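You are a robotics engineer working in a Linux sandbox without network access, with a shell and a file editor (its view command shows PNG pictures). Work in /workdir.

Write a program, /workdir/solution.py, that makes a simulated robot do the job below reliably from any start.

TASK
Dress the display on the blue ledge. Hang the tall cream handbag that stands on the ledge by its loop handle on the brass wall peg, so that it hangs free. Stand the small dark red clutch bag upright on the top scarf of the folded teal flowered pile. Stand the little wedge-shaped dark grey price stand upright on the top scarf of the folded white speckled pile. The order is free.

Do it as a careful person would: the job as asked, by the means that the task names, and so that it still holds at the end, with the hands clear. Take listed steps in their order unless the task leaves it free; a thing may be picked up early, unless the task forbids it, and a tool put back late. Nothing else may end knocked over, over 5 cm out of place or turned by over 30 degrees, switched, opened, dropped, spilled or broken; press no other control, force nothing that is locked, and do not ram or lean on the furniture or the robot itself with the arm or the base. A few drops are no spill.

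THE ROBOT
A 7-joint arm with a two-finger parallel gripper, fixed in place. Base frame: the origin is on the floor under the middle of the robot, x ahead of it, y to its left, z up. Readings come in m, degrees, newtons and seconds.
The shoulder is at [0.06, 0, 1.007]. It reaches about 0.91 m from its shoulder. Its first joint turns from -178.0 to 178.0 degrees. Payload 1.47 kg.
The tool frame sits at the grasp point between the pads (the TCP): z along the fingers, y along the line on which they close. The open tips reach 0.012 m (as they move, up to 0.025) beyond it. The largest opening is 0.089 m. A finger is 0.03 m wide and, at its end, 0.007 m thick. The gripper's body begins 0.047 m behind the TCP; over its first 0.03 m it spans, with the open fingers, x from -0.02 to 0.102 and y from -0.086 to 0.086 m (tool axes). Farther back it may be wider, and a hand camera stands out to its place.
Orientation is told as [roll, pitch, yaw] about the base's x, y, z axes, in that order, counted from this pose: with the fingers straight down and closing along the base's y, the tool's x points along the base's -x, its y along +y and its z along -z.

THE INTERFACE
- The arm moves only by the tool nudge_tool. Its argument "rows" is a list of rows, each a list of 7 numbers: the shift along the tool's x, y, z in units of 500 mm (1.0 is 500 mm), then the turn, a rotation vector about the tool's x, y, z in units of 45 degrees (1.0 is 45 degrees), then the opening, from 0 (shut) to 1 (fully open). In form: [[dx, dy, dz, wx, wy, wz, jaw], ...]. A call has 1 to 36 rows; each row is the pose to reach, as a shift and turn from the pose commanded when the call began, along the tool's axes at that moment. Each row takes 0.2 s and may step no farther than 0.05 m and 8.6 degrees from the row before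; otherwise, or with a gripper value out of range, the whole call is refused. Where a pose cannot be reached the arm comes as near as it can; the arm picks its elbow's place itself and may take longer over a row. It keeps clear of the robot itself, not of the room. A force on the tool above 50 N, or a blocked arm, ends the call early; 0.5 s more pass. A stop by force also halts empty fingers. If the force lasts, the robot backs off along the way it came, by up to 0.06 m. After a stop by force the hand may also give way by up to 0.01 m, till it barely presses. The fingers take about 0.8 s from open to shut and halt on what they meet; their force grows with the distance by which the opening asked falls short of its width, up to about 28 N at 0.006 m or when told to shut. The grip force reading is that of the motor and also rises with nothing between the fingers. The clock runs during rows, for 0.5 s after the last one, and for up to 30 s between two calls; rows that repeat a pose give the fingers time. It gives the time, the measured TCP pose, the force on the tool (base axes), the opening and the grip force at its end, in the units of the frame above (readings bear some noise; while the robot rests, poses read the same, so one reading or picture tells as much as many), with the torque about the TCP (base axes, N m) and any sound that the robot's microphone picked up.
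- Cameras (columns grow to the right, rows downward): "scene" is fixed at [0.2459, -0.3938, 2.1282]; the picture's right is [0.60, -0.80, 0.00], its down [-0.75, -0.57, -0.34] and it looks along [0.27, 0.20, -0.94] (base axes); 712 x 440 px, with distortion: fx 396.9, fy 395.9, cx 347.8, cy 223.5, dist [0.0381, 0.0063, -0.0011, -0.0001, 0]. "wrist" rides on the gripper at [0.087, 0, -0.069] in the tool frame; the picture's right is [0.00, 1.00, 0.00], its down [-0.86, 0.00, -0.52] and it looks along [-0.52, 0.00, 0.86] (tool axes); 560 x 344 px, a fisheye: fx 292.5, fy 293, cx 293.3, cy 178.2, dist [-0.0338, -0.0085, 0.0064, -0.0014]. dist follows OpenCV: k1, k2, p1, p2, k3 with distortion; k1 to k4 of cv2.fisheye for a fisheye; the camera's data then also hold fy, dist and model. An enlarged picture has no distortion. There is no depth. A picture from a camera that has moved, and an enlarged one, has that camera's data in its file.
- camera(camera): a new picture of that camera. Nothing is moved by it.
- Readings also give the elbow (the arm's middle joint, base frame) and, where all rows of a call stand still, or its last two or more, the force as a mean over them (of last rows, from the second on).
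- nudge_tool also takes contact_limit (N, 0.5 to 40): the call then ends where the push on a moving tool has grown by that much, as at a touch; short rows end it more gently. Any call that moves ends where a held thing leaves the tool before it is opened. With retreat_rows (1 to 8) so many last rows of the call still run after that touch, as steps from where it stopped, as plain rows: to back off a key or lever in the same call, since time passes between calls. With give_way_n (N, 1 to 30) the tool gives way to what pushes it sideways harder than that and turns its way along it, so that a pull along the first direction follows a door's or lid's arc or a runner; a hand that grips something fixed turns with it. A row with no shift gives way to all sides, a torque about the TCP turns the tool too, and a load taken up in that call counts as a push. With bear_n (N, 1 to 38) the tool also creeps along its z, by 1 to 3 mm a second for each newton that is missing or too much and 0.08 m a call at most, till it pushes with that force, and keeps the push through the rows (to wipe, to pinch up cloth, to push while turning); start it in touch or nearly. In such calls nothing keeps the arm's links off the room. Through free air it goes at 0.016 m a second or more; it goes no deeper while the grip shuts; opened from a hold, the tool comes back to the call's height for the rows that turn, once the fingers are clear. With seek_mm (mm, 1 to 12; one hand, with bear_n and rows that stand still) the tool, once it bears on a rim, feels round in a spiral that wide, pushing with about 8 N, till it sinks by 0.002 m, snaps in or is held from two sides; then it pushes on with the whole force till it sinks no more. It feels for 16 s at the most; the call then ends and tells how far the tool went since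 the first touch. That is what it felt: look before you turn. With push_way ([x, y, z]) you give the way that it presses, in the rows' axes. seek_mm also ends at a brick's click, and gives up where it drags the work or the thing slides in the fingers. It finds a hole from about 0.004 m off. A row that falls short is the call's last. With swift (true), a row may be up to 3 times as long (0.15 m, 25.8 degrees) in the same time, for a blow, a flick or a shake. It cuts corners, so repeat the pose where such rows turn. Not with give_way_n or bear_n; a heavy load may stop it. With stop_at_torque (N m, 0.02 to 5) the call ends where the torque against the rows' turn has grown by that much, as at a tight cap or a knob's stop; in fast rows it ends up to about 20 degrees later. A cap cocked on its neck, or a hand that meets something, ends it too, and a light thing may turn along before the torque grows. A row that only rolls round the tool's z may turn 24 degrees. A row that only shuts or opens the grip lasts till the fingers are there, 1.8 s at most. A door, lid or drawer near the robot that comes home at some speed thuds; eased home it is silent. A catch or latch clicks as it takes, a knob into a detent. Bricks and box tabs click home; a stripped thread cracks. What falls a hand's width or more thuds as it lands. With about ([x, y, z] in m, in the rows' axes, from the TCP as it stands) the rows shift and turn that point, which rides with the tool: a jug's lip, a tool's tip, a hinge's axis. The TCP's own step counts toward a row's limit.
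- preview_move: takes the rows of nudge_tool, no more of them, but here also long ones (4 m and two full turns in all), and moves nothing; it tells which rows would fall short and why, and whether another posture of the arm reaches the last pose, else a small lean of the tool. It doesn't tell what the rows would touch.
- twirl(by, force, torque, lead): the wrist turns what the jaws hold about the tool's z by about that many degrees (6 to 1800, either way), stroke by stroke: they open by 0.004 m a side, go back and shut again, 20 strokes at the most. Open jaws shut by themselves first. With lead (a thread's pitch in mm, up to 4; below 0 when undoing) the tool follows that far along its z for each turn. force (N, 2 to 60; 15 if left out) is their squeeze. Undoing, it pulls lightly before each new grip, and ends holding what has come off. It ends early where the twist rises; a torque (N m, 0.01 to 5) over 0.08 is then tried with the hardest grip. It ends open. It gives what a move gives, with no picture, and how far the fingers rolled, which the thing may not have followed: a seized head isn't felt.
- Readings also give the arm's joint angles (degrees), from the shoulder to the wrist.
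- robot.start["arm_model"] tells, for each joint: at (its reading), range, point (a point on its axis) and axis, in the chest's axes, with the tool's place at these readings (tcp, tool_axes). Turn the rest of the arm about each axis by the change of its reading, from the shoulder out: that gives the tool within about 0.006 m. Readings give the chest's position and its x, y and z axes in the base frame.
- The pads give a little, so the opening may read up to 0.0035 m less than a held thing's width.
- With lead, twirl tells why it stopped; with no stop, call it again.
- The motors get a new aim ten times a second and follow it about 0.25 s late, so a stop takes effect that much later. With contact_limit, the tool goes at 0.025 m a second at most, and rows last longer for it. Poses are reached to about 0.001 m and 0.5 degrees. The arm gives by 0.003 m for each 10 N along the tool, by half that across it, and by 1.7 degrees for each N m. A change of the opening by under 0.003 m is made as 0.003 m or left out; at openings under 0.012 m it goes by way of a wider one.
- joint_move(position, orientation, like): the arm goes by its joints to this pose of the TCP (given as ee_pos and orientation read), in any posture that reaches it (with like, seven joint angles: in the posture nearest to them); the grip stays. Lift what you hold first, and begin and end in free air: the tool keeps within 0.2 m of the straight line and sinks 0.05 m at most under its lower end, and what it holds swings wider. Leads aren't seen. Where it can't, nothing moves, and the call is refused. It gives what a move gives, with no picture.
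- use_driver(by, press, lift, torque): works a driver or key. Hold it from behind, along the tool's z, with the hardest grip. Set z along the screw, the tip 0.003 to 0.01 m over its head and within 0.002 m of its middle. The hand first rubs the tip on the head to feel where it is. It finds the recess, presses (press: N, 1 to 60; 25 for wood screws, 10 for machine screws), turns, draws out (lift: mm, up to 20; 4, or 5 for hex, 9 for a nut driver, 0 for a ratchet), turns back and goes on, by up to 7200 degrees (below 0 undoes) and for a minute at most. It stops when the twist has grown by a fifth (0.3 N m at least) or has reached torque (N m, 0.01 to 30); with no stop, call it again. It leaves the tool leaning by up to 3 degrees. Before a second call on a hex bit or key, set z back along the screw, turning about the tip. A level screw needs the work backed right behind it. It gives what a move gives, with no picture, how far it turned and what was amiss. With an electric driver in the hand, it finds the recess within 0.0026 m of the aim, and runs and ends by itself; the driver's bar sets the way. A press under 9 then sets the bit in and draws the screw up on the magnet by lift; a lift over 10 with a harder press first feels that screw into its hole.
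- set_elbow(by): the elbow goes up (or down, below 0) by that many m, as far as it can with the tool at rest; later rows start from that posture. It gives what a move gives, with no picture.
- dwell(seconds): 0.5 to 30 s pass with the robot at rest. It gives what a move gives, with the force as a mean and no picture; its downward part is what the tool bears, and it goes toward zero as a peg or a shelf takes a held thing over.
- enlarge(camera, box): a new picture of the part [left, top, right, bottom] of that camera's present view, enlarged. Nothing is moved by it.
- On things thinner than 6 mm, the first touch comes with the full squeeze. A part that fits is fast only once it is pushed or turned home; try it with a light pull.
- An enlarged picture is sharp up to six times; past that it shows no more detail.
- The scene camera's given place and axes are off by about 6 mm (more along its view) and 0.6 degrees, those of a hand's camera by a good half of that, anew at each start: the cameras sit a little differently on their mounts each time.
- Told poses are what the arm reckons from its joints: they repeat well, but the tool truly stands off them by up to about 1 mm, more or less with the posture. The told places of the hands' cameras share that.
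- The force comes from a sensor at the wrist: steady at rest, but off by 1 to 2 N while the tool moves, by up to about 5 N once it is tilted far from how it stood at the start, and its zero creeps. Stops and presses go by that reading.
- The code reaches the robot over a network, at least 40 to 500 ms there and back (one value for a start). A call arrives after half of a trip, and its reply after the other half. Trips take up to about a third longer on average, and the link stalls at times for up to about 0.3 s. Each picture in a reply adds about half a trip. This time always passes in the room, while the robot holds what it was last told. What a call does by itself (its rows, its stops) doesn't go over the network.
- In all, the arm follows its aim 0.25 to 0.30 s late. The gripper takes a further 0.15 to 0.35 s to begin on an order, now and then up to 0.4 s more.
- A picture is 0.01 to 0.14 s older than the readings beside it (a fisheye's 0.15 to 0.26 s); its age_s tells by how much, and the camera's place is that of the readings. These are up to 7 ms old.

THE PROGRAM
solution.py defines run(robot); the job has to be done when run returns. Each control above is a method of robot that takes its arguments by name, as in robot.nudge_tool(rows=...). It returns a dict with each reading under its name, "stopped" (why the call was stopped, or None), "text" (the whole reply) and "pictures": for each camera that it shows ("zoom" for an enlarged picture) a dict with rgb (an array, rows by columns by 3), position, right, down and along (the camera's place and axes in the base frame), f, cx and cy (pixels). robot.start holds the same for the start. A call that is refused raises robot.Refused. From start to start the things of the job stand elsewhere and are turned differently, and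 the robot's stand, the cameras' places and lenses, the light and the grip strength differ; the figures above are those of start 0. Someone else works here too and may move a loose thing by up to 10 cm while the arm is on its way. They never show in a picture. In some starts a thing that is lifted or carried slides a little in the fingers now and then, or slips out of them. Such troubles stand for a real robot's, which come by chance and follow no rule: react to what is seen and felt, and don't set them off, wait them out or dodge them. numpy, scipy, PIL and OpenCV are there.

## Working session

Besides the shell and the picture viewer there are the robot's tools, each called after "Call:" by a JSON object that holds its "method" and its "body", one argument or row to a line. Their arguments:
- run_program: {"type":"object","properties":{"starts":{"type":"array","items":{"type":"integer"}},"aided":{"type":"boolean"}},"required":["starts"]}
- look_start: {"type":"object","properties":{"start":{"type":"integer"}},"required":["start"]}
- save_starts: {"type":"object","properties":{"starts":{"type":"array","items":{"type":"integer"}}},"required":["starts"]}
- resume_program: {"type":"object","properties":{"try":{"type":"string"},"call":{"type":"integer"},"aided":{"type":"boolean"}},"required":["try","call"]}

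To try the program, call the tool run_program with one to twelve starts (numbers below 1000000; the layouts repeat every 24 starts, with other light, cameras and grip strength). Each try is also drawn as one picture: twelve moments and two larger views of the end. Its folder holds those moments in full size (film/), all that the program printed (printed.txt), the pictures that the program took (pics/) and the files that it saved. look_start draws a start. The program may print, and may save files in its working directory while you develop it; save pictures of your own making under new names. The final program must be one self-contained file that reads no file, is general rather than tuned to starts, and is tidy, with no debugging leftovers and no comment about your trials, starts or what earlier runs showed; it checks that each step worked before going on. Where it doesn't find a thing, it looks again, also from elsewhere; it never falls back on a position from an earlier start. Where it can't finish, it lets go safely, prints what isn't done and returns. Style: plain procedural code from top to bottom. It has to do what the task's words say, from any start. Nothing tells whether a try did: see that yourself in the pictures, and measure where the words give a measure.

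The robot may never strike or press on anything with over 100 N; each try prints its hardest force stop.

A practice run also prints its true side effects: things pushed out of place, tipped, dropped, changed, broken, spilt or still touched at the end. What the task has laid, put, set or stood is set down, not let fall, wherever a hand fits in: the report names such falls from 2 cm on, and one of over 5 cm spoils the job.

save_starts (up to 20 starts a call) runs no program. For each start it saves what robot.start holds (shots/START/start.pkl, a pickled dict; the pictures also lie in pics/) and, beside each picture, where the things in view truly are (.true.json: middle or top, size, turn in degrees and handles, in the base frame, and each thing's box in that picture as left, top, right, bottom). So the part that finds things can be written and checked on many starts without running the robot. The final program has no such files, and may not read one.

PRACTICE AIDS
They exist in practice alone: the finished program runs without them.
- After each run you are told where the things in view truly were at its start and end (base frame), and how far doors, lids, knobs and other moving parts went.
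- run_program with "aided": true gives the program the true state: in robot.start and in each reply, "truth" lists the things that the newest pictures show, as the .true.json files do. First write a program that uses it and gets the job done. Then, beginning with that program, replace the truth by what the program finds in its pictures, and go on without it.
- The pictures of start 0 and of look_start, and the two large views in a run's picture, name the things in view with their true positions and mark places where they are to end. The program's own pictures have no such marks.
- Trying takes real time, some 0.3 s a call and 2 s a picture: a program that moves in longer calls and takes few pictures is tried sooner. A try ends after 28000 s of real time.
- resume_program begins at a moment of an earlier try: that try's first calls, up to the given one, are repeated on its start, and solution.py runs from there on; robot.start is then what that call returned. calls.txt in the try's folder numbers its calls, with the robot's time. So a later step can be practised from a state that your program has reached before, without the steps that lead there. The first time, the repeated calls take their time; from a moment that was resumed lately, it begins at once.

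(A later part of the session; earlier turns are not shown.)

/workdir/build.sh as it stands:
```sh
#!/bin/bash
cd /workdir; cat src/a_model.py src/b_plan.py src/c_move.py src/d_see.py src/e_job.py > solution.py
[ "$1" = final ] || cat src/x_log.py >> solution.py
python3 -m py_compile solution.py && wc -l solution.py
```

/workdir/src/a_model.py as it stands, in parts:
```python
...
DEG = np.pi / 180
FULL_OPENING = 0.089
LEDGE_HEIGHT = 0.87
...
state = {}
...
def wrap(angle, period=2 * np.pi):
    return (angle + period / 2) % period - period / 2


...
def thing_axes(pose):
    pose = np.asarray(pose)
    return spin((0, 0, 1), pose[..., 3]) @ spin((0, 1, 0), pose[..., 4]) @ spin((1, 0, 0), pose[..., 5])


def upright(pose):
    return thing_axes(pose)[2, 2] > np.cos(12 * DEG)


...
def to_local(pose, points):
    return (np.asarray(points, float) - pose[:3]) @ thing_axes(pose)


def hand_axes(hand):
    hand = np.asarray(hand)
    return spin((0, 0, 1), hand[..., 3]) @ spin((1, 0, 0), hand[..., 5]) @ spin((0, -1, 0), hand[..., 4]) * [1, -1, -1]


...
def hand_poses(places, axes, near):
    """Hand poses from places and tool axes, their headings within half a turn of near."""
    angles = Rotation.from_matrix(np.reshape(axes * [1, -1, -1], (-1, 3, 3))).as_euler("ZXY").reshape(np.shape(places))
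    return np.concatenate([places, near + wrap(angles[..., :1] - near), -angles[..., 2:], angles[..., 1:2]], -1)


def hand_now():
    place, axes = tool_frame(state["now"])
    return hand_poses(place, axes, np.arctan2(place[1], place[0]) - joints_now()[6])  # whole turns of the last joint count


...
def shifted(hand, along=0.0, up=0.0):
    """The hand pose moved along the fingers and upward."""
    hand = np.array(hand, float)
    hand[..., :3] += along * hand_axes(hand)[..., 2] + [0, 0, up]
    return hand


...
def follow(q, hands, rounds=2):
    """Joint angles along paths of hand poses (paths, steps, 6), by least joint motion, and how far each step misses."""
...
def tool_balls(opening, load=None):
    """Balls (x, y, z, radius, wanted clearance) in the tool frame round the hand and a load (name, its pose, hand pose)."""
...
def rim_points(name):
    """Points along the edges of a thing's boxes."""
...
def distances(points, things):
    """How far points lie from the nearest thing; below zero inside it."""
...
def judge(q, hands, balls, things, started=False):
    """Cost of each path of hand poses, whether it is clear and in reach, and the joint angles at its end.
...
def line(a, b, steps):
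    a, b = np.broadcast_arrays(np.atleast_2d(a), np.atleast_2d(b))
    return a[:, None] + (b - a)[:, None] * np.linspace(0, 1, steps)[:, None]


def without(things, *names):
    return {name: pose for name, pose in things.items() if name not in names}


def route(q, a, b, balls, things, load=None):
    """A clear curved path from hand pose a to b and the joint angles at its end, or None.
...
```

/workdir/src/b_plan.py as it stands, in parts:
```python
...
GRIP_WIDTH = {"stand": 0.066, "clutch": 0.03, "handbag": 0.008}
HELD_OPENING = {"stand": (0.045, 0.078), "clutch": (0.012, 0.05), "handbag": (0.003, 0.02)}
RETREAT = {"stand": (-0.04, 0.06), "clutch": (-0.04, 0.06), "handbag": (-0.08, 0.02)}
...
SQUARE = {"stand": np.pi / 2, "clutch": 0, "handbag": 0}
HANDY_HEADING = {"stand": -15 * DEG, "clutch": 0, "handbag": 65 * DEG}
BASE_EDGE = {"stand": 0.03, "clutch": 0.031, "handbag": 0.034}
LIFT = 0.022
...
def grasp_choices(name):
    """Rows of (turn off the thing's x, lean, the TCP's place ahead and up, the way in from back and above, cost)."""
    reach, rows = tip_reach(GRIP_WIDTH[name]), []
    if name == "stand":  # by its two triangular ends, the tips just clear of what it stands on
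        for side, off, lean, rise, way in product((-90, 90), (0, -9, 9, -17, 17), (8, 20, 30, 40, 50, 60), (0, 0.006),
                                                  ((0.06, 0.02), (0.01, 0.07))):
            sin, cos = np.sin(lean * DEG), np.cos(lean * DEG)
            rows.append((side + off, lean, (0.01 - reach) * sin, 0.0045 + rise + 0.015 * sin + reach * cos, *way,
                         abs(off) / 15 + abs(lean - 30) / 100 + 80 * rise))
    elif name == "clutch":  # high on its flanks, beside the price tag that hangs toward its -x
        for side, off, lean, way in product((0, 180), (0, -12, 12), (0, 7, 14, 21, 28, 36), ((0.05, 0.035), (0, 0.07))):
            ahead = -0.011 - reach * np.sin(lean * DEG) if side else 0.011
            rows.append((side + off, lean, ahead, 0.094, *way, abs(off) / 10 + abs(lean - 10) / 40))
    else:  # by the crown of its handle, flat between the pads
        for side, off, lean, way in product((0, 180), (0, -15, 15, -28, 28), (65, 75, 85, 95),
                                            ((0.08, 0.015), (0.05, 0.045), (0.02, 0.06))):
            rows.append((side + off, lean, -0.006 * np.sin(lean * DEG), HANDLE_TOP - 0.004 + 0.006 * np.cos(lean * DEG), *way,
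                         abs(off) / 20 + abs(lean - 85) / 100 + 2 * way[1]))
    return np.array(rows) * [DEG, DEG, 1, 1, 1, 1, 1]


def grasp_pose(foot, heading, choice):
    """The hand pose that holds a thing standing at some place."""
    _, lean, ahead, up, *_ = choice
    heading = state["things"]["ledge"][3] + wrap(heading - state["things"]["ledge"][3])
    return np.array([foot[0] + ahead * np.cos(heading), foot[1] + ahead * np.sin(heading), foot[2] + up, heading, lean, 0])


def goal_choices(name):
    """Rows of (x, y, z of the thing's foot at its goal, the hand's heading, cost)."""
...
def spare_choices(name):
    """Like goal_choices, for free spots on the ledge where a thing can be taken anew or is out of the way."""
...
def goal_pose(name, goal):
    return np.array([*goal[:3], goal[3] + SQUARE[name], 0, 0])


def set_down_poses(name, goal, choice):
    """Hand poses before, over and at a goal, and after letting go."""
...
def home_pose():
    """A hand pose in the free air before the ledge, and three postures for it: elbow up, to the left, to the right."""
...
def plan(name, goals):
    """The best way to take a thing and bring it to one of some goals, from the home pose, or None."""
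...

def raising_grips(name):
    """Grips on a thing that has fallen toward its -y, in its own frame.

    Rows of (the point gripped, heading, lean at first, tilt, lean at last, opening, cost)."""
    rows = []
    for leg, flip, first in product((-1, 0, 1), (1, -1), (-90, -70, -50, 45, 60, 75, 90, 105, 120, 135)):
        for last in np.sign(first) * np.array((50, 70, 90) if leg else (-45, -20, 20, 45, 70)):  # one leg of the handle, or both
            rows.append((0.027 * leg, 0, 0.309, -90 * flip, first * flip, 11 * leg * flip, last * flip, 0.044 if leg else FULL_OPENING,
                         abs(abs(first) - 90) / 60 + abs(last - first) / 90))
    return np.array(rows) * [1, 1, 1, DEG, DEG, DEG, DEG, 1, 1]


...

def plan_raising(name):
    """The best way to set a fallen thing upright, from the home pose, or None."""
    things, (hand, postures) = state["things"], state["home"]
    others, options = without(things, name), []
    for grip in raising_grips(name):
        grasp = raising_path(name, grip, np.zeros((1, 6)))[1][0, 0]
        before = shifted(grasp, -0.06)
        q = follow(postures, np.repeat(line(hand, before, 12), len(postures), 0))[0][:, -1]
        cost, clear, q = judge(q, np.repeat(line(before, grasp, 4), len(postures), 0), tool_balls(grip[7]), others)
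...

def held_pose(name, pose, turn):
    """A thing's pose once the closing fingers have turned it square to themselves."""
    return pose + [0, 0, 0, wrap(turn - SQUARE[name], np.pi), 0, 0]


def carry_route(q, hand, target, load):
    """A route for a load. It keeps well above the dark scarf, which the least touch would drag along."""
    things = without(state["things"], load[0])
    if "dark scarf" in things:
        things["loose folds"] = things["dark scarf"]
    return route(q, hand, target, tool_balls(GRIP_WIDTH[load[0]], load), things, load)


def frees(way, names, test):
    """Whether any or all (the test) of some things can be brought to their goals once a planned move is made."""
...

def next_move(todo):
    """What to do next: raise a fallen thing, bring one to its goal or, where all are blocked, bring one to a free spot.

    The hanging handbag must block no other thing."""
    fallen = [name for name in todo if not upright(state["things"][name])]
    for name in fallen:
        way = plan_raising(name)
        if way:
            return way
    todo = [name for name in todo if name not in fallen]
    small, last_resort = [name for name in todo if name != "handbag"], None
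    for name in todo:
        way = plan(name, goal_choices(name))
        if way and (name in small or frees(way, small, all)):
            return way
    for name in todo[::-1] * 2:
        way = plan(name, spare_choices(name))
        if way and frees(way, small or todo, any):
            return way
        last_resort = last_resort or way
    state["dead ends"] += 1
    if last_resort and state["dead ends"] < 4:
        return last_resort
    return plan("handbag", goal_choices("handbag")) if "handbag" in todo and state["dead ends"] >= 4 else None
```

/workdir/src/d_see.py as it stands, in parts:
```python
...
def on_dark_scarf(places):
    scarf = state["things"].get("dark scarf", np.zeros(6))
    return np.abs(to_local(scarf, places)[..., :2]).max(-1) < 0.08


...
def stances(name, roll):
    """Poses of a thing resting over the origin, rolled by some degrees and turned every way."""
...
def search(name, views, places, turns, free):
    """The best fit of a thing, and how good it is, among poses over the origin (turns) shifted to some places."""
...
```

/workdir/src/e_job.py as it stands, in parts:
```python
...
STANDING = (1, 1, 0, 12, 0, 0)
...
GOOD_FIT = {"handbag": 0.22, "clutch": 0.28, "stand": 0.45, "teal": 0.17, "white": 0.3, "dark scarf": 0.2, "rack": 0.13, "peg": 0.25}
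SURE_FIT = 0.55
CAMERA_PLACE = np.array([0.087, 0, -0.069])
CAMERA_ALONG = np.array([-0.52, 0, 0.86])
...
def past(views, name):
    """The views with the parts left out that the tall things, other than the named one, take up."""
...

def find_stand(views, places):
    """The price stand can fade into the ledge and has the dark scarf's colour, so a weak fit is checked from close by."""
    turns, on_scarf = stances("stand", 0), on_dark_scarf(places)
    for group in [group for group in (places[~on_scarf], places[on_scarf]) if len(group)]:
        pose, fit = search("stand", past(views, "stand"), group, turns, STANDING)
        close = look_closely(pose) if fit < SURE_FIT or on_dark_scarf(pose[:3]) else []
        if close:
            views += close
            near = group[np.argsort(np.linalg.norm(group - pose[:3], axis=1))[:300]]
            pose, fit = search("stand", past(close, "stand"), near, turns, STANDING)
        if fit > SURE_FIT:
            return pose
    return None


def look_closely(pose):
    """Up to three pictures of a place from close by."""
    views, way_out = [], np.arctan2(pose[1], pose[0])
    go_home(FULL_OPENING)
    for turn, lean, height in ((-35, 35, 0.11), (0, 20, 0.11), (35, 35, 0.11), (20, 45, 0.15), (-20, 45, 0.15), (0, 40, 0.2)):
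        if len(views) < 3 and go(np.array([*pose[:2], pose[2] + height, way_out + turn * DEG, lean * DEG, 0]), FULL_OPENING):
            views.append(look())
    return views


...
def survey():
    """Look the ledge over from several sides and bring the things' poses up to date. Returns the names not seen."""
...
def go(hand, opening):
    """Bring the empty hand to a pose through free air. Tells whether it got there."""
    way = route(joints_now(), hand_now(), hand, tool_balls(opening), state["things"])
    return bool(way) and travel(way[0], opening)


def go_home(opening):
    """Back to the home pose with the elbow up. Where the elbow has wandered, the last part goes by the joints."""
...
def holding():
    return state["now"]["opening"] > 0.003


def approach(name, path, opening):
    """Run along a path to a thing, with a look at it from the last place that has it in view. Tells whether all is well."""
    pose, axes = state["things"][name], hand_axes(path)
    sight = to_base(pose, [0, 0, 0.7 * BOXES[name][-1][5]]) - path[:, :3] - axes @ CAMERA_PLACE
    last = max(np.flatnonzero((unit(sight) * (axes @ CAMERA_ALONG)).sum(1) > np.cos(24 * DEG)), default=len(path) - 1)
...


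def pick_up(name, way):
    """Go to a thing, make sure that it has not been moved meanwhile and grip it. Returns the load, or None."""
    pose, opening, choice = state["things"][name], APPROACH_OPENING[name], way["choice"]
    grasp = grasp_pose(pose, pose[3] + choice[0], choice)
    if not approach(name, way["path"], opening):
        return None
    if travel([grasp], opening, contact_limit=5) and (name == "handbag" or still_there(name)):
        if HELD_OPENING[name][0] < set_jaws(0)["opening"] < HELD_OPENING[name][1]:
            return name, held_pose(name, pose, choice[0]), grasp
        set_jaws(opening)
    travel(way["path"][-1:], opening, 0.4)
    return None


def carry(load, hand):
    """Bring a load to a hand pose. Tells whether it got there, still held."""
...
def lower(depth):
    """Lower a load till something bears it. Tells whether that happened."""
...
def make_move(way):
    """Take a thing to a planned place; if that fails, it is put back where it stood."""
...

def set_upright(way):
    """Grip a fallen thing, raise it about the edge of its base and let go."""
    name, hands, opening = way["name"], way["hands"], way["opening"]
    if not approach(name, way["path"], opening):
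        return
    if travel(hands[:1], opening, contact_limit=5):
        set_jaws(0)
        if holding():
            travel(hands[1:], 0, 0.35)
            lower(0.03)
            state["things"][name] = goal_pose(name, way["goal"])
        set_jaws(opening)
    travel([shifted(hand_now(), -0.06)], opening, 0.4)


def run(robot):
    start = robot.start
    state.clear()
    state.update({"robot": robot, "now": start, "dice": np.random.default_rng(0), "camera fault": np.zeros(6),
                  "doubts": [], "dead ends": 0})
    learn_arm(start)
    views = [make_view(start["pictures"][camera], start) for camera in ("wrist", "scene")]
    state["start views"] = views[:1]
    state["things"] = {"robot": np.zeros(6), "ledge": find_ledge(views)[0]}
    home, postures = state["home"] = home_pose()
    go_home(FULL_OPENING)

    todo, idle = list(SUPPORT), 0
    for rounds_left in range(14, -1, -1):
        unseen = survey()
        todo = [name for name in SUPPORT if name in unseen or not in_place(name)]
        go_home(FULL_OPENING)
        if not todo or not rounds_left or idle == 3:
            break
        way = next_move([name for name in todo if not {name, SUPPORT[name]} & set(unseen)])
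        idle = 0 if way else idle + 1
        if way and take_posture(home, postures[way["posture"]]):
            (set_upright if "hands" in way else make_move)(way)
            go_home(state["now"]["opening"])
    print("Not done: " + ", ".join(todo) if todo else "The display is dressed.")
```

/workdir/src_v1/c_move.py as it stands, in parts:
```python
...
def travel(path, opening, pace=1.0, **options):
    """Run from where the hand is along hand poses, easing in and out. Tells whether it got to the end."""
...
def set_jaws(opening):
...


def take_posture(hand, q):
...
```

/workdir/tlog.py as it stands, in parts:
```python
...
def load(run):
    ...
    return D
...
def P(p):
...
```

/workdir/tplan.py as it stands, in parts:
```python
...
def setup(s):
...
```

```bash
cd /workdir && python3 - <<'EOF'
p='src/e_job.py'
s=open(p).read()
i=s.index('def find_stand(views, places):'); j=s.index('def look_closely(')
s=s[:i]+'''def find_stand(views, places):
    """The price stand can fade into the ledge and has the dark scarf's colour, so a weak fit is checked from close by."""
    turns, on_scarf = stances("stand", 0), on_dark_scarf(places)
    pose, fit = search("stand", past(views, "stand"), places[~on_scarf], turns, STANDING)
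    if fit > 0.57 and not on_dark_scarf(pose[:3]):
        return pose
    spots = [(pose, 0.6)] if fit > 0.35 else []
    if on_scarf.any():
        spots.append((state["things"]["dark scarf"], 0.53))
    for spot, needed in spots:
        close = look_closely(spot)
        if close:
            views += close
            near = places[np.argsort(np.linalg.norm(places - spot[:3], axis=1))[:250]]
            pose, fit = search("stand", past(close, "stand"), near, turns, STANDING)
            if fit > needed:
                return pose
    return None


'''+s[j:]
s=s.replace("SURE_FIT = 0.55\n","")
i=s.index('def set_upright(way):'); j=s.index('def run(robot):')
s=s[:i]+'''def make_shift(way):
    """Raise a fallen bag about the edge of its base, or press on the price stand and tow it; then let go."""
    name, hands, opening = way["name"], way["hands"], way["opening"]
    if not approach(name, way["path"], opening):
        return
    travel(hands[:1], opening, contact_limit=5)
    if np.linalg.norm(hand_now()[:3] - hands[0, :3]) < 0.008:
        if name == "stand":
            travel(hands[1:], opening, 0.25, bear_n=5, push_way=(-hand_axes(hands[0])[2]).tolist())
            state["things"][name] = goal_pose(name, way["goal"])
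        elif set_jaws(0) and holding():
            travel(hands[1:], 0, 0.35)
            lower(0.03)
            state["things"][name] = goal_pose(name, way["goal"])
        set_jaws(opening)
    travel([shifted(hand_now(), -0.06)], opening, 0.4)


'''+s[j:]
s=s.replace('(set_upright if "hands" in way','(make_shift if "hands" in way')
open(p,'w').write(s)

p='src/b_plan.py'
s=open(p).read()
i=s.index('def raising_grips(name):'); j=s.index('def held_pose(')
s=s[:i]+'''def shift_grips(name):
    """Holds on a bag that has fallen toward its -y, or on the price stand for towing, in the thing's own frame.

    Rows of (the point held, heading, lean at first, tilt, lean at last, opening, cost)."""
    rows = []
    if name == "stand":  # astride its ridge, the tips on both slopes
        for side, lean, back in product((1, -1), (10, 20, 30, 40, 50, 60), (0.004, 0.016)):
            sin, cos = np.sin(lean * DEG), np.cos(lean * DEG)
            rows.append((side * (0.013 * (cos - sin) - back), 0, 0.016 + 0.013 * (cos + sin), 90 - 90 * side, lean, 0, lean, 0.03,
                         abs(lean - 30) / 60 + 20 * back))
    elif name == "handbag":  # by one leg of its handle, or by both
        for leg, flip, first in product((-1, 0, 1), (1, -1), (-90, -70, -50, 45, 60, 75, 90, 105, 120, 135)):
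            for last in np.sign(first) * np.array((50, 70, 90) if leg else (-45, -20, 20, 45, 70)):
                rows.append((0.027 * leg, 0, 0.309, -90 * flip, first * flip, 11 * leg * flip, last * flip,
                             0.044 if leg else FULL_OPENING, abs(abs(first) - 90) / 60 + abs(last - first) / 90))
    return np.reshape(rows, (-1, 9)) * [1, 1, 1, DEG, DEG, DEG, DEG, 1, 1]


def shift_path(name, grip, ends):
    """Poses of a thing and of the hand as it is raised about the edge of its base and slid by ends (shifts in x, y and yaw)."""
    pose, edge = state["things"][name], np.array([0, -BASE_EDGE[name], 0])
    share = np.linspace(0, 1, 13)
    poses = pose * np.c_[np.ones((13, 4)), 1 - share, 1 - share] + ends[:, None] * np.clip(1.5 * share - 0.3, 0, 1)[:, None]
    poses[..., :3] += thing_axes(pose) @ edge - thing_axes(poses) @ edge
    poses[..., 2] += 0 if upright(pose) else 0.012 * np.clip(5 * share - 4, 0, 1)
    own = np.tile(grip[:6], (13, 1))
    own[:, 4] += (grip[6] - grip[4]) * np.minimum(share / 0.6, 1)
    places = (thing_axes(poses) @ shifted(own, -0.012)[:, :3, None])[..., 0] + poses[..., :3]
    hands = hand_poses(places, thing_axes(poses) @ hand_axes(own), state["things"]["ledge"][3])
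    hands[..., 3:] = np.unwrap(hands[..., 3:], axis=1)
    return poses, hands


def plan_shift(name):
    """The best way to bring a thing upright to where it can be picked up, without lifting it, or None."""
    things, (hand, postures) = state["things"], state["home"]
    others, options = without(things, name), []
    for grip in shift_grips(name):
        grasp = shift_path(name, grip, np.zeros((1, 6)))[1][0, 0]
        before = shifted(grasp, -0.06)
        q = follow(postures, np.repeat(line(hand, before, 12), len(postures), 0))[0][:, -1]
        cost, clear, q = judge(q, np.repeat(line(before, grasp, 4), len(postures), 0), tool_balls(grip[7]), others)
        options += [(cost[k] + grip[8] + 0.2 * (k > 0), k, grip, q[k]) for k in np.flatnonzero(clear)]
    ways, span = [], (0.14, 0.14, 0, 0, 0, 0) if name == "stand" else (0.2, 0.2, 0, 2, 0, 0)
    for cost, posture, grip, q in sorted(options, key=lambda option: option[0]):
        if len(ways) > 200:
            break
        ends = state["dice"].uniform(-1, 1, (100, 6)) * span * np.linspace(0, 1, 100)[:, None] ** 0.7
        poses, hands = shift_path(name, grip, ends)
        leaving = line(hands[:, -1], shifted(hands[:, -1], -0.06), 3)
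        costs, clear, _ = judge(q, np.concatenate([hands, leaving], 1), tool_balls(grip[7]), others, True)
        points = rim_points(name) @ thing_axes(poses).swapaxes(2, 3) + poses[..., None, :3]
        gaps = distances(points, dict(others, ledge=things["ledge"] - [0, 0, 0.1, 0, 0, 0])).min(2)
        inside = to_local(things["ledge"], points[:, -1])[..., 0].min(1)
        clear &= (gaps.min(1) > np.minimum(0.008, gaps[:, 0] - 0.004)) & (inside > 0.01)
        costs += cost + 20 * np.maximum(0.07 - gaps[:, -1], 0) + np.linalg.norm(ends * [6, 6, 0, 1, 0, 0], axis=1)
        ways += [(costs[k], posture, grip, poses[k, -1], hands[k]) for k in np.flatnonzero(clear)]
    ways.sort(key=lambda way: way[0])
    fallback = None
    for cost, posture, grip, pose, hands in ways[:1] + ways[3:200:20]:
        there = route(postures[posture], hand, shifted(hands[0], -0.06), tool_balls(grip[7]), things)
        if there:
            way = {"name": name, "posture": posture, "path": there[0], "opening": grip[7], "hands": hands, "cost": cost,
                   "goal": np.r_[pose[:2], LEDGE_HEIGHT, pose[3] - SQUARE[name]]}
            if frees(way, [name], all):
                return way
            fallback = fallback or way
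    return None if upright(things[name]) else fallback


'''+s[j:]
i=s.index('def next_move(todo):')
s=s[:i]+'''def next_move(todo):
    """What to do next: raise a fallen thing, or bring one to its goal, or else make room. None if nothing helps.

    The hanging handbag must block no other thing."""
    things = state["things"]
    fallen = [name for name in todo if not upright(things[name])]
    for name in fallen:
        way = plan_shift(name)
        if way:
            return way
    todo = [name for name in todo if name not in fallen]
    small, last_resort = [name for name in todo if name != "handbag"], None
    for name in todo:
        way = plan(name, goal_choices(name))
        if way and (name in small or frees(way, small, all)):
            return way
    way = "stand" in todo and things["stand"][2] < LEDGE_HEIGHT + 0.002 and plan_shift("stand")
    if way:
        return way
    for name in todo[::-1] * 2:
        way = plan(name, spare_choices(name))
        if way and frees(way, small or todo, any):
            return way
        last_resort = last_resort or way
    state["dead ends"] += 1
    if state["dead ends"] < 3:
        return last_resort
    return "handbag" in todo and plan("handbag", goal_choices("handbag"))
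'''
open(p,'w').write(s)
for p in ('src/x_log.py','traise.py'):
    s=open(p).read().replace('plan_raising','plan_shift').replace('set_upright','make_shift'); open(p,'w').write(s)
EOF
cat > ex/tow1.py <<'EOF'
def experiment():
    home,postures=state["home"]
    way=plan_shift("stand")
    if way and take_posture(home,postures[way["posture"]]):
        make_shift(way); go_home(state["now"]["opening"])
    survey(); go_home(FULL_OPENING)
    way=plan("stand",goal_choices("stand"))
    if way and take_posture(home,postures[way["posture"]]):
        make_move(way); go_home(state["now"]["opening"])
EOF
awk '$2>160 && $2<180' runs/020_start91/calls.txt; python3 - <<'EOF'
import pickle
D=pickle.load(open('/workdir/runs/020_start91/views.pkl','rb')); print([(k,round(r['clock'])) for k,r in enumerate(D['views']) if 150<r['clock']<200])
EOF
```

```text
65 161.0 s nudge_tool
66 161.2 s camera
67 163.8 s nudge_tool
68 163.9 s camera
69 175.9 s nudge_tool
[(18, 152), (19, 158), (20, 161), (21, 164), (22, 184)]
```

```bash
cd /workdir && python3 exp.py 020_start91 ex/tow1.py 22
```

```text
(no output)
```

Call:
{"method": "resume_program", "body": {
  "try": "020_start91",
  "call": 69,
  "aided": true
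}}

```text
start 91: the program ran to its end; ended at 280 s after 36 calls; force stops 0; side effects: none; picture: runs/027_start91/film.png
truly, at the start (base frame, m): handbag middle [0.61, 0.108, 1.048], turned 172.0 degrees; brass scarf peg top [0.81, 0.1, 1.28], turned 0.0 degrees; price stand middle [0.829, -0.114, 0.886], turned -159.0 degrees; folded scarf middle [0.58, -0.555, 0.885], turned -2.0 degrees; clutch bag middle [0.59, -0.04, 0.92], turned 0.0 degrees; folded scarf middle [0.561, -0.41, 0.905], turned 4.0 degrees
truly, at the end (base frame, m): handbag middle [0.61, 0.108, 1.048], turned 172.0 degrees; brass scarf peg top [0.81, 0.1, 1.28], turned 0.0 degrees; price stand middle [0.579, -0.556, 0.906], turned -140.0 degrees; folded scarf middle [0.58, -0.555, 0.885], turned -2.0 degrees; clutch bag middle [0.556, -0.418, 0.96], turned 3.0 degrees; folded scarf middle [0.561, -0.41, 0.905], turned 4.0 degrees; silk scarf middle [0.648, -0.339, 1.039], its own corners [[0.595, -0.358, 0.956], [0.695, -0.356, 0.954], [0.701, -0.32, 0.958], [0.601, -0.322, 0.957]], 14% lying open
```

```bash
cd /workdir && grep -v "tag_sh\|search [hc]" runs/027_start91/log.txt | cut -c1-170 | head -50
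```

```text
 175.9 plan stand (0.108 -0.658 0.020|52 0 0) posture 0 turn -73 lean 30 up 0.02 heading -38 cost 1.3 
 175.9 plan_shift stand posture 0 op 0.030 (0.367 -0.234 0.040|1 60 0) -> (0.303 -0.270 0.040|1 60 0) thing (0.322 -0.270 0.000|1 0 0) cost 1.2 
 184.2     nudge (0.317 -0.236 0.072|1 60 0) F [-0.1, 2.2, -0.2] op 0.0297 
 184.2       TRUE handbag [0.141, 0.007, 0.178] 172 0
 184.2       TRUE stand [0.387, -0.234, 0.016] -179 0
 184.2       TRUE clutch [0.085, -0.519, 0.09] 3 0
 184.2 fit_at stand 0.78 share 0.65 
 185.4     nudge (0.315 -0.235 0.070|1 60 0) F [-0.4, 1.4, -0.7] op 0.0297 
 188.7     nudge (0.367 -0.235 0.041|1 60 0) F [-0.3, 2.1, 0.9] op 0.0297 
 191.5     nudge (0.304 -0.269 0.040|1 61 -0) F [2.0, 2.4, 5.2] op 0.0304 
 191.5       TRUE stand [0.326, -0.269, 0.016] -179 0
 192.5     nudge (0.304 -0.269 0.040|1 61 -0) F [2.0, 2.4, 5.0] op 0.0304 
 194.4     nudge (0.250 -0.271 0.065|1 60 -0) F [0.1, 2.2, -0.9] op 0.0297 
 194.4       TRUE stand [0.314, -0.269, 0.016] -179 0
 194.4 make_shift end 
 226.7 search stand (0.312 -0.271 0.000|-179 0 0) 0.80 
 226.7 survey unseen [] stand(0.312 -0.271 0.000|-179 0 0) clutch(0.084 -0.517 0.040|2 0 0) handbag(0.141 0.006 0.000|-10 0 0) peg(0.262 -0.000 0.408|0 0 0) [8s]
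 239.1 plan stand (0.108 -0.658 0.020|52 0 0) posture 0 turn 107 lean 30 up 0.02 heading -38 cost 1.3 
 245.6     nudge (0.301 -0.237 0.101|-72 30 0) F [-0.4, 0.6, -0.4] op 0.084 
 245.6 fit_at stand 0.88 share 1.00 
 246.6     nudge (0.301 -0.237 0.101|-72 30 0) F [-0.4, 0.4, -0.3] op 0.084 
 250.4     nudge (0.310 -0.266 0.029|-72 30 -0) F [-0.5, 0.2, 0.1] op 0.084 
 250.4 fit_at stand 0.61 share 0.83 
 252.8     nudge (0.310 -0.266 0.031|-72 30 -0) F [0.5, -0.2, 2.8] op 0.0724 
 252.8       TRUE stand [0.311, -0.271, 0.016] -177 0
 252.8 pick_up stand True (0.312 -0.271 0.000|-179 0 0) op 0.0724 
 254.0     nudge (0.310 -0.266 0.049|-72 30 -0) F [-0.3, 0.4, -1.3] op 0.0715 
 254.0       TRUE stand [0.311, -0.27, 0.033] -175 1
 260.7     nudge (0.055 -0.394 0.184|-45 30 0) F [-0.1, 1.0, -1.0] op 0.0715 
 260.7       TRUE stand [0.058, -0.397, 0.169] -149 1
 266.7     nudge (0.104 -0.655 0.071|-38 30 0) F [-0.4, 1.0, -1.5] op 0.0715 
 266.7       TRUE stand [0.108, -0.658, 0.056] -142 1
 266.7 carry True op 0.0715 
 268.6     nudge (0.105 -0.654 0.051|-38 30 0) F [-0.6, 0.9, 0.2] op 0.0713 stopped in row 4: the force on the tool changed by as much a
 268.6       TRUE stand [0.108, -0.658, 0.036] -141 1
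 268.6 lower True 
 270.3     nudge (0.105 -0.654 0.051|-38 30 0) F [-0.1, 0.9, -0.1] op 0.0889 
 272.7     nudge (0.089 -0.642 0.146|-38 30 0) F [-0.2, 0.9, -0.4] op 0.0889 
 272.7 make_move end 
```

```bash
cd /workdir && for f in runs/0[12][0-9]_*/log.txt; do awk -v f=$f '/plan stand \(/{t=$12; l=$14} /pick_up stand True/{ if (t!=-90 && t!=90) print f,t,l,$NF}' $f; done; cat > t1.py <<'EOF'
from tplan import *
g0=grasp_choices
import tlog
def g(name):
    c=g0(name)
    return c[np.abs(wrap(c[:,0]-np.pi/2,np.pi))<float(sys.argv[1])*DEG] if name=='stand' else c
tlog.grasp_choices=g
for s in range(24):
    setup(s); state['home']=home_pose(); w=plan('stand',goal_choices('stand'))
    print(s,P(state['things']['stand'])[:18],w and (round(w['choice'][0]/DEG),round(w['choice'][1]/DEG),round(w['cost'],1)),end='; ',flush=True)
EOF
OMP_NUM_THREADS=1 python3 t1.py 1 > v/o0.txt & OMP_NUM_THREADS=1 python3 t1.py 20 > v/o1.txt; wait; cat v/o0.txt; echo; echo; cat v/o1.txt
```

```text
runs/011_start3/log.txt   0.066
runs/011_start48/log.txt   0.0661
runs/011_start48/log.txt   0.0661
runs/016_start81/log.txt -81 30 0.0694
runs/020_start91/log.txt -73 30 0.0704
runs/023_start89/log.txt -99 40 0.0697
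runs/027_start91/log.txt 107 30 0.0724
0 (0.281 -0.218 0.00 (-90, 20, np.float64(0.2)); 1 (0.273 -0.250 0.00 (-90, 30, np.float64(0.1)); 2 (0.307 -0.179 0.00 (-90, 20, np.float64(0.2)); 3 (0.348 -0.258 0.00 (90, 30, np.float64(0.1)); 4 (0.296 -0.213 0.00 (90, 20, np.float64(0.2)); 5 (0.263 -0.178 0.00 (-90, 20, np.float64(0.2)); 6 (0.299 -0.220 0.00 (-90, 30, np.float64(0.1)); 7 (0.350 -0.200 0.00 (90, 30, np.float64(0.1)); 8 (0.239 -0.251 0.00 (-90, 30, np.float64(0.1)); 9 (0.346 -0.200 0.00 (-90, 40, np.float64(0.6)); 10 (0.322 -0.253 0.00 (-90, 30, np.float64(0.1)); 11 (0.261 -0.223 0.00 (-90, 30, np.float64(0.3)); 12 (0.267 -0.283 0.00 (90, 20, np.float64(0.2)); 13 (0.303 -0.211 0.00 (-90, 30, np.float64(0.1)); 14 (0.357 -0.223 0.00 (90, 30, np.float64(0.1)); 15 (0.296 -0.285 0.00 (-90, 30, np.float64(0.1)); 16 (0.314 -0.265 0.00 (90, 30, np.float64(0.1)); 17 (0.368 -0.261 0.00 (90, 40, np.float64(0.4)); 18 (0.304 -0.225 0.00 (-90, 20, np.float64(0.4)); 19 (0.354 -0.214 0.00 None; 20 (0.270 -0.193 0.00 None; 21 (0.295 -0.260 0.00 (-90, 30, np.float64(0.1)); 22 (0.258 -0.181 0.00 None; 23 (0.319 -0.208 0.00 (90, 20, np.float64(0.3)); 

0 (0.281 -0.218 0.00 (-90, 20, np.float64(0.2)); 1 (0.273 -0.250 0.00 (-90, 30, np.float64(0.1)); 2 (0.307 -0.179 0.00 (-90, 20, np.float64(0.2)); 3 (0.348 -0.258 0.00 (90, 30, np.float64(0.1)); 4 (0.296 -0.213 0.00 (90, 20, np.float64(0.2)); 5 (0.263 -0.178 0.00 (-90, 20, np.float64(0.2)); 6 (0.299 -0.220 0.00 (-90, 30, np.float64(0.1)); 7 (0.350 -0.200 0.00 (90, 30, np.float64(0.1)); 8 (0.239 -0.251 0.00 (-90, 30, np.float64(0.1)); 9 (0.346 -0.200 0.00 (-90, 40, np.float64(0.6)); 10 (0.322 -0.253 0.00 (-90, 30, np.float64(0.1)); 11 (0.261 -0.223 0.00 (-90, 30, np.float64(0.3)); 12 (0.267 -0.283 0.00 (90, 20, np.float64(0.2)); 13 (0.303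 -0.211 0.00 (-90, 30, np.float64(0.1)); 14 (0.357 -0.223 0.00 (90, 30, np.float64(0.1)); 15 (0.296 -0.285 0.00 (-90, 30, np.float64(0.1)); 16 (0.314 -0.265 0.00 (90, 30, np.float64(0.1)); 17 (0.368 -0.261 0.00 (90, 40, np.float64(0.4)); 18 (0.304 -0.225 0.00 (-90, 20, np.float64(0.4)); 19 (0.354 -0.214 0.00 (107, 30, np.float64(1.5)); 20 (0.270 -0.193 0.00 None; 21 (0.295 -0.260 0.00 (-90, 30, np.float64(0.1)); 22 (0.258 -0.181 0.00 None; 23 (0.319 -0.208 0.00 (90, 20, np.float64(0.3)); 
```

```bash
cd /workdir && python3 - <<'EOF'
p='src/b_plan.py'
s=open(p).read()
s=s.replace("product((-90, 90), (0, -9, 9, -17, 17), (8, 20, 30, 40, 50, 60)","product((-90, 90), (0, -7, 7), (8, 14, 20, 30, 40, 50, 60)")
s=s.replace("abs(off) / 15 + abs(lean - 30) / 100 + 80 * rise","abs(off) / 7 + abs(lean - 30) / 100 + 80 * rise")
s=s.replace('(0.14, 0.14, 0, 0, 0, 0) if name == "stand"','(0.14, 0.14, 0, 0.8, 0, 0) if name == "stand"')
s=s.replace('''        costs += cost + 20 * np.maximum(0.07 - gaps[:, -1], 0) + np.linalg.norm(ends * [6, 6, 0, 1, 0, 0], axis=1)
''','''        awkward = np.abs(wrap(poses[:, -1, 3] - SQUARE[name] - HANDY_HEADING[name] - things["ledge"][3], np.pi))
        costs += cost + awkward + 20 * np.maximum(0.07 - gaps[:, -1], 0) + np.linalg.norm(ends * [6, 6, 0, 1, 0, 0], axis=1)
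''')
open(p,'w').write(s)
p='src/e_job.py'
s=open(p).read()
s=s.replace('''    travel([shifted(hand_now(), -0.06)], opening, 0.4)


def run''','''    travel([shifted(hand_now(), 0, 0.006), shifted(hand_now(), -0.06, 0.006)], opening, 0.25)


def run''')
s=s.replace('''HELD_OPENING''','''HELD_OPENING''')
open(p,'w').write(s)
EOF
sed -i 's/HELD_OPENING = {"stand": (0.045, 0.078)/HELD_OPENING = {"stand": (0.05, 0.073)/' src/b_plan.py; python3 exp.py 020_start91 ex/tow1.py 22
```

```text
(no output)
```

Call:
{"method": "resume_program", "body": {
  "try": "020_start91",
  "call": 69,
  "aided": true
}}

```text
start 91: the program ran to its end; ended at 284 s after 36 calls; force stops 0; side effects: none; picture: runs/028_start91/film.png
truly, at the start (base frame, m): handbag middle [0.61, 0.108, 1.048], turned 172.0 degrees; brass scarf peg top [0.81, 0.1, 1.28], turned 0.0 degrees; price stand middle [0.829, -0.114, 0.886], turned -159.0 degrees; folded scarf middle [0.58, -0.555, 0.885], turned -2.0 degrees; clutch bag middle [0.59, -0.04, 0.92], turned 0.0 degrees; folded scarf middle [0.561, -0.41, 0.905], turned 4.0 degrees
truly, at the end (base frame, m): handbag middle [0.61, 0.108, 1.048], turned 172.0 degrees; brass scarf peg top [0.81, 0.1, 1.28], turned 0.0 degrees; price stand middle [0.579, -0.559, 0.906], turned -143.0 degrees; folded scarf middle [0.58, -0.555, 0.885], turned -2.0 degrees; clutch bag middle [0.556, -0.418, 0.96], turned 3.0 degrees; folded scarf middle [0.561, -0.41, 0.905], turned 4.0 degrees; silk scarf middle [0.648, -0.339, 1.039], its own corners [[0.595, -0.358, 0.956], [0.695, -0.356, 0.954], [0.701, -0.32, 0.958], [0.601, -0.322, 0.957]], 14% lying open
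```

```bash
cd /workdir && grep -v "tag_sh\|search [hc]" runs/028_start91/log.txt | cut -c1-170 | head -50
```

```text
 175.9 plan stand (0.108 -0.658 0.020|37 0 0) posture 0 turn -90 lean 20 up 0.07 heading -53 cost 1.2 
 175.9 plan_shift stand posture 0 op 0.030 (0.367 -0.234 0.040|1 60 0) -> (0.290 -0.183 0.040|30 60 0) thing (0.307 -0.173 0.000|30 0 0) cost 2.3 
 184.3     nudge (0.317 -0.236 0.072|1 60 0) F [0.1, 2.0, -0.2] op 0.0297 
 184.3       TRUE handbag [0.141, 0.007, 0.178] 172 0
 184.3       TRUE stand [0.387, -0.234, 0.016] -179 0
 184.3       TRUE clutch [0.085, -0.519, 0.09] 3 0
 184.3 fit_at stand 0.78 share 0.64 
 185.4     nudge (0.315 -0.235 0.070|1 60 0) F [-0.4, 1.3, -0.5] op 0.0297 
 188.4     nudge (0.367 -0.235 0.041|1 60 0) F [0.2, 1.8, 1.4] op 0.0297 
 193.9     nudge (0.291 -0.183 0.040|29 60 -1) F [1.5, 0.3, 6.1] op 0.0304 
 193.9       TRUE stand [0.312, -0.172, 0.016] -154 0
 195.0     nudge (0.291 -0.183 0.040|29 60 -1) F [1.3, 0.6, 6.1] op 0.0304 
 197.6     nudge (0.244 -0.208 0.072|30 60 -0) F [0.1, 1.7, -0.1] op 0.0297 
 197.6       TRUE stand [0.308, -0.17, 0.016] -155 0
 197.6 make_shift end 
 229.3 search stand (0.307 -0.170 0.000|25 0 0) 0.79 
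 229.3 survey unseen [] stand(0.307 -0.171 0.000|25 0 0) clutch(0.084 -0.519 0.040|3 0 0) handbag(0.141 0.007 0.000|-10 0 0) peg(0.262 -0.000 0.408|0 0 0) [8s]
 241.4 plan stand (0.108 -0.658 0.020|38 0 0) posture 0 turn -83 lean 20 up 0.07 heading -52 cost 2.2 
 249.2     nudge (0.304 -0.164 0.108|-58 20 0) F [-0.5, 0.3, -0.3] op 0.084 
 249.2 fit_at stand 0.86 share 1.00 
 250.3     nudge (0.303 -0.165 0.107|-58 20 0) F [-0.2, 0.6, 0.2] op 0.084 
 254.1     nudge (0.305 -0.168 0.029|-58 20 0) F [-0.3, 0.3, -0.1] op 0.084 
 254.1 fit_at stand 0.64 share 0.84 
 256.5     nudge (0.305 -0.168 0.029|-58 20 0) F [-1.3, 0.3, 2.1] op 0.0669 
 256.5       TRUE stand [0.307, -0.171, 0.016] -149 0
 256.5 pick_up stand True (0.307 -0.171 0.000|25 0 0) op 0.0669 
 257.7     nudge (0.305 -0.168 0.049|-58 20 0) F [-0.1, 0.5, -0.8] op 0.0669 
 257.7       TRUE stand [0.308, -0.17, 0.035] -149 0
 265.6     nudge (-0.037 -0.426 0.146|-97 20 -0) F [-0.2, 0.0, -1.3] op 0.0669 
 265.6       TRUE stand [-0.037, -0.429, 0.133] 172 0
 272.9     nudge (0.106 -0.657 0.071|-53 20 -0) F [-0.1, 0.6, -1.2] op 0.0669 
 272.9       TRUE stand [0.108, -0.66, 0.057] -144 1
 272.9 carry True op 0.0669 
 274.9     nudge (0.105 -0.657 0.049|-53 21 0) F [-0.3, 0.8, 0.4] op 0.0664 stopped in row 4: the force on the tool changed by as much a
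 274.9       TRUE stand [0.108, -0.66, 0.036] -143 0
 274.9 lower True 
 276.3     nudge (0.105 -0.657 0.049|-53 21 -0) F [-0.4, 0.5, -0.2] op 0.0889 
 278.8     nudge (0.097 -0.646 0.146|-53 20 -0) F [-0.5, 0.7, -0.4] op 0.0889 
 278.8 make_move end 
```

```bash
cd /workdir && cat > t1.py <<'EOF'
from tplan import *
import tlog
res={}
for s in range(int(sys.argv[1]),24,2):
    setup(s); state['home']=home_pose(); T=state['things']; out=[]
    todo=['stand','clutch']
    while todo:
        for n in todo:
            w=plan(n,goal_choices(n))
            if w: break
        if not w: out.append('noplan'); break
        todo.remove(n); c=w['choice']; g=grasp_pose(T[n],T[n][3]+c[0],c)
        q=follow(state['home'][1][w['posture']],np.vstack([w['path'],g])[None])[0][0,-1]
        load=(n,held_pose(n,T[n],c[0]),g); t0=time.time()
        r=carry_route(q,shifted(g,up=LIFT),set_down_poses(n,w['goal'],c)[0],load)
        if r:
            f=to_local(T['ledge'],r[0][:,:3]+load[1][:3]-g[:3]); out.append('%s lean %d minx %.3f maxz %.3f meanz %.3f %.1fs'%(n[:2],round(c[1]/DEG),f[:,0].min(),f[:,2].max(),f[:,2].mean(),time.time()-t0))
        else: out.append(n+' noroute')
        T[n]=goal_pose(n,w['goal'])
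    print(s,' | '.join(out),flush=True)
EOF
for k in 0 1; do OMP_NUM_THREADS=1 python3 t1.py $k > v/o$k.txt & done; wait; cat v/o0.txt v/o1.txt
```

```text
0 st lean 20 minx 0.002 maxz 0.086 meanz 0.070 0.4s | clutch noroute
2 st lean 20 minx 0.023 maxz 0.095 meanz 0.075 0.4s | cl lean 14 minx 0.003 maxz 0.102 meanz 0.075 0.4s
4 st lean 20 minx 0.015 maxz 0.083 meanz 0.066 0.4s | cl lean 28 minx 0.004 maxz 0.096 meanz 0.074 0.7s
6 st lean 30 minx 0.033 maxz 0.100 meanz 0.069 0.4s | cl lean 7 minx 0.005 maxz 0.118 meanz 0.083 0.4s
8 st lean 30 minx 0.040 maxz 0.096 meanz 0.070 0.4s | cl lean 14 minx -0.005 maxz 0.141 meanz 0.097 0.4s
10 st lean 30 minx 0.034 maxz 0.075 meanz 0.058 0.4s | clutch noroute
12 st lean 20 minx -0.001 maxz 0.125 meanz 0.091 0.4s | cl lean 14 minx -0.015 maxz 0.101 meanz 0.069 0.5s
14 st lean 30 minx 0.027 maxz 0.097 meanz 0.070 0.4s | cl lean 14 minx -0.004 maxz 0.115 meanz 0.092 0.4s
16 st lean 30 minx 0.020 maxz 0.097 meanz 0.065 0.4s | noplan
18 st lean 20 minx 0.016 maxz 0.092 meanz 0.067 0.5s | cl lean 14 minx -0.020 maxz 0.130 meanz 0.098 0.4s
20 cl lean 36 minx 0.008 maxz 0.126 meanz 0.093 0.4s | st lean 30 minx 0.049 maxz 0.206 meanz 0.114 0.4s
22 st lean 14 minx 0.009 maxz 0.096 meanz 0.070 0.4s | cl lean 28 minx -0.019 maxz 0.121 meanz 0.085 0.4s
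1 st lean 30 minx 0.007 maxz 0.121 meanz 0.090 0.4s | clutch noroute
3 st lean 30 minx 0.033 maxz 0.085 meanz 0.065 0.4s | cl lean 14 minx 0.000 maxz 0.119 meanz 0.098 0.4s
5 st lean 20 minx 0.012 maxz 0.103 meanz 0.072 0.4s | clutch noroute
7 st lean 30 minx 0.045 maxz 0.090 meanz 0.072 0.4s | cl lean 14 minx -0.016 maxz 0.126 meanz 0.093 0.4s
9 st lean 40 minx 0.023 maxz 0.125 meanz 0.067 0.4s | cl lean 14 minx -0.020 maxz 0.130 meanz 0.098 0.4s
11 st lean 30 minx 0.007 maxz 0.094 meanz 0.071 0.4s | cl lean 28 minx -0.008 maxz 0.120 meanz 0.080 0.4s
13 st lean 30 minx 0.015 maxz 0.068 meanz 0.058 0.4s | cl lean 14 minx -0.020 maxz 0.130 meanz 0.098 0.4s
15 st lean 30 minx 0.011 maxz 0.100 meanz 0.081 0.3s | cl lean 14 minx -0.010 maxz 0.128 meanz 0.101 0.4s
17 st lean 40 minx 0.018 maxz 0.086 meanz 0.068 0.4s | cl lean 14 minx 0.005 maxz 0.089 meanz 0.067 0.6s
19 cl lean 14 minx -0.003 maxz 0.090 meanz 0.066 0.4s | noplan
21 st lean 30 minx 0.019 maxz 0.083 meanz 0.065 0.4s | cl lean 14 minx 0.002 maxz 0.095 meanz 0.073 0.4s
23 st lean 20 minx -0.007 maxz 0.108 meanz 0.082 0.4s | cl lean 14 minx -0.018 maxz 0.118 meanz 0.096 0.4s
```

```bash
cd /workdir && cat > t2.py <<'EOF'
from tplan import *
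import tlog,os
cfg={}
def route(q, a, b, balls, things, load=None):
    span = max(np.linalg.norm(b[:3] - a[:3]), 0.25 * np.abs(b[3:] - a[3:]).max())
    steps = int(np.clip(span / cfg['ds'], 12, 36)); orders=np.arange(1,cfg['n']+1)
    def bent(bends, count):
        return line(a, b, count) + np.sin(np.pi * np.outer(np.linspace(0, 1, count), orders)) @ bends
    def rate(paths):
        cost, clear, ends = judge(q, paths, balls, things, True)
        cost = cost + np.linalg.norm(np.diff(paths[..., :3], axis=1), axis=2).sum(1)
        foot = to_local(things["ledge"], paths[..., :3] + load[1][:3] - load[2][:3])
        cost = cost + cfg['h'] * foot[..., 2].mean(1) + cfg['x'] * np.maximum(0.06 - foot[..., 0], 0).mean(1)
        return cost, clear, ends
    spread = np.outer(orders ** -cfg['p'], [0.07, 0.07, 0.04, 0.5, 0, 0]) * np.clip(span / 0.3, 0.4, 1)
    elite = np.zeros((1, len(orders), 6))
    for generation in range(cfg['g']+8):
        if generation>=cfg['g']:
            cost, clear, ends = rate(bent(elite[:1], 3 * steps))
            if clear[0]: return bent(elite[:1], 3 * steps)[0], ends[0], cost[0]
        bends = np.concatenate([elite, elite.mean(0) + spread * state["dice"].standard_normal((cfg['pop'], len(orders), 6))])
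        elite = bends[np.argsort(rate(bent(bends, steps))[0])[:10]]
        spread = cfg['k'] * spread + (cfg['gain']-cfg['k']) * elite.std(0)
    return None
if not os.path.exists('v/carry.pkl'):
    cases=[]
    for s in (0,1,5,10,12,16,18,22,23):
        setup(s); state['home']=home_pose(); T=state['things']
        for n in ('stand','clutch'):
            w=None
            for _ in range(4): w=w or plan(n,goal_choices(n))
            if not w: continue
            c=w['choice']; g=grasp_pose(T[n],T[n][3]+c[0],c)
            q=follow(state['home'][1][w['posture']],np.vstack([w['path'],g])[None])[0][0,-1]
            cases.append((s,dict(T),q,shifted(g,up=LIFT),set_down_poses(n,w['goal'],c)[0],(n,held_pose(n,T[n],c[0]),g))); T[n]=goal_pose(n,w['goal'])
    pickle.dump(cases,open('v/carry.pkl','wb'))
cases=pickle.load(open('v/carry.pkl','rb')); tlog.route=route
for a in sys.argv[1:]:
    cfg.update(dict(ds=0.02,n=4,p=1.2,g=6,pop=80,k=0.4,gain=1.0,h=6,x=25)); cfg.update(eval('dict(%s)'%a)); R={'stand':[],'clutch':[]}; t0=time.time()
    for s,T,q,a0,b,load in cases:
        setup(s); state['things']=T
        for rep in range(3):
            r=carry_route(q,a0,b,load)
            if r:
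                f=to_local(T['ledge'],r[0][:,:3]+load[1][:3]-load[2][:3]); R[load[0]].append((f[:,0].min(),f[:,2].max(),f[:,2].mean(),r[2]))
    print(a,*['%s %d/%d %s'%(n,len(v),3*sum(c[5][0]==n for c in cases),np.mean(v,0)) for n,v in R.items()],'%.1fs'%((time.time()-t0)/len(cases)/3),flush=True)
EOF
OMP_NUM_THREADS=1 python3 t2.py "" ; (OMP_NUM_THREADS=1 python3 t2.py "g=16,k=0.6" "g=16,k=0.6,n=6,p=1.0" "g=20,k=0.6,n=6,p=1.3,gain=1.05" > v/o0.txt & OMP_NUM_THREADS=1 python3 t2.py "g=20,k=0.5,n=6,p=1.3,gain=1.1,ds=0.014" "g=20,k=0.6,n=8,p=1.4,gain=1.05,ds=0.014"  > v/o1.txt; wait); cat v/o0.txt v/o1.txt
```

```text
 stand 27/27 [0.019 0.116 0.084 2.056] clutch 23/27 [-0.005  0.096  0.072  2.358] 0.4s
g=16,k=0.6 stand 27/27 [0.029 0.093 0.071 1.701] clutch 21/27 [0.002 0.085 0.066 2.141] 0.9s
g=16,k=0.6,n=6,p=1.0 stand 27/27 [0.024 0.098 0.073 1.771] clutch 19/27 [-0.005  0.092  0.071  2.289] 0.8s
g=20,k=0.6,n=6,p=1.3,gain=1.05 stand 27/27 [0.026 0.099 0.073 1.776] clutch 21/27 [0.    0.091 0.071 2.185] 1.0s
g=20,k=0.5,n=6,p=1.3,gain=1.1,ds=0.014 stand 27/27 [0.023 0.103 0.076 1.808] clutch 23/27 [0.005 0.092 0.07  2.152] 1.4s
g=20,k=0.6,n=8,p=1.4,gain=1.05,ds=0.014 stand 27/27 [0.032 0.117 0.084 1.802] clutch 27/27 [-0.002  0.087  0.068  2.22 ] 1.3s
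```

```bash
cd /workdir && sed -i 's/12, 36))/12, 44))/; s/range(3):/range(5):/; s/(n,len(v),3\*sum/(n,len(v),5*sum/' t2.py && (OMP_NUM_THREADS=1 python3 t2.py "g=18,k=0.6,n=4,ds=0.012" "g=18,k=0.6,n=6,p=1.5,gain=1.03,ds=0.012" > v/o0.txt & OMP_NUM_THREADS=1 python3 t2.py "g=18,k=0.6,n=8,p=1.7,gain=1.03,ds=0.012" "g=18,k=0.6,n=6,p=1.5,gain=1.03,ds=0.012,h=10,x=40"  > v/o1.txt; wait); cat v/o0.txt v/o1.txt
```

```text
g=18,k=0.6,n=4,ds=0.012 stand 45/45 [0.035 0.104 0.074 1.629] clutch 41/45 [0.006 0.077 0.061 2.072] 2.5s
g=18,k=0.6,n=6,p=1.5,gain=1.03,ds=0.012 stand 45/45 [0.03  0.095 0.072 1.674] clutch 39/45 [0.009 0.082 0.065 2.034] 2.4s
g=18,k=0.6,n=8,p=1.7,gain=1.03,ds=0.012 stand 45/45 [0.032 0.098 0.074 1.67 ] clutch 38/45 [0.011 0.077 0.063 2.039] 2.6s
g=18,k=0.6,n=6,p=1.5,gain=1.03,ds=0.012,h=10,x=40 stand 45/45 [0.031 0.089 0.068 2.015] clutch 37/45 [0.01  0.078 0.062 2.424] 2.5s
```

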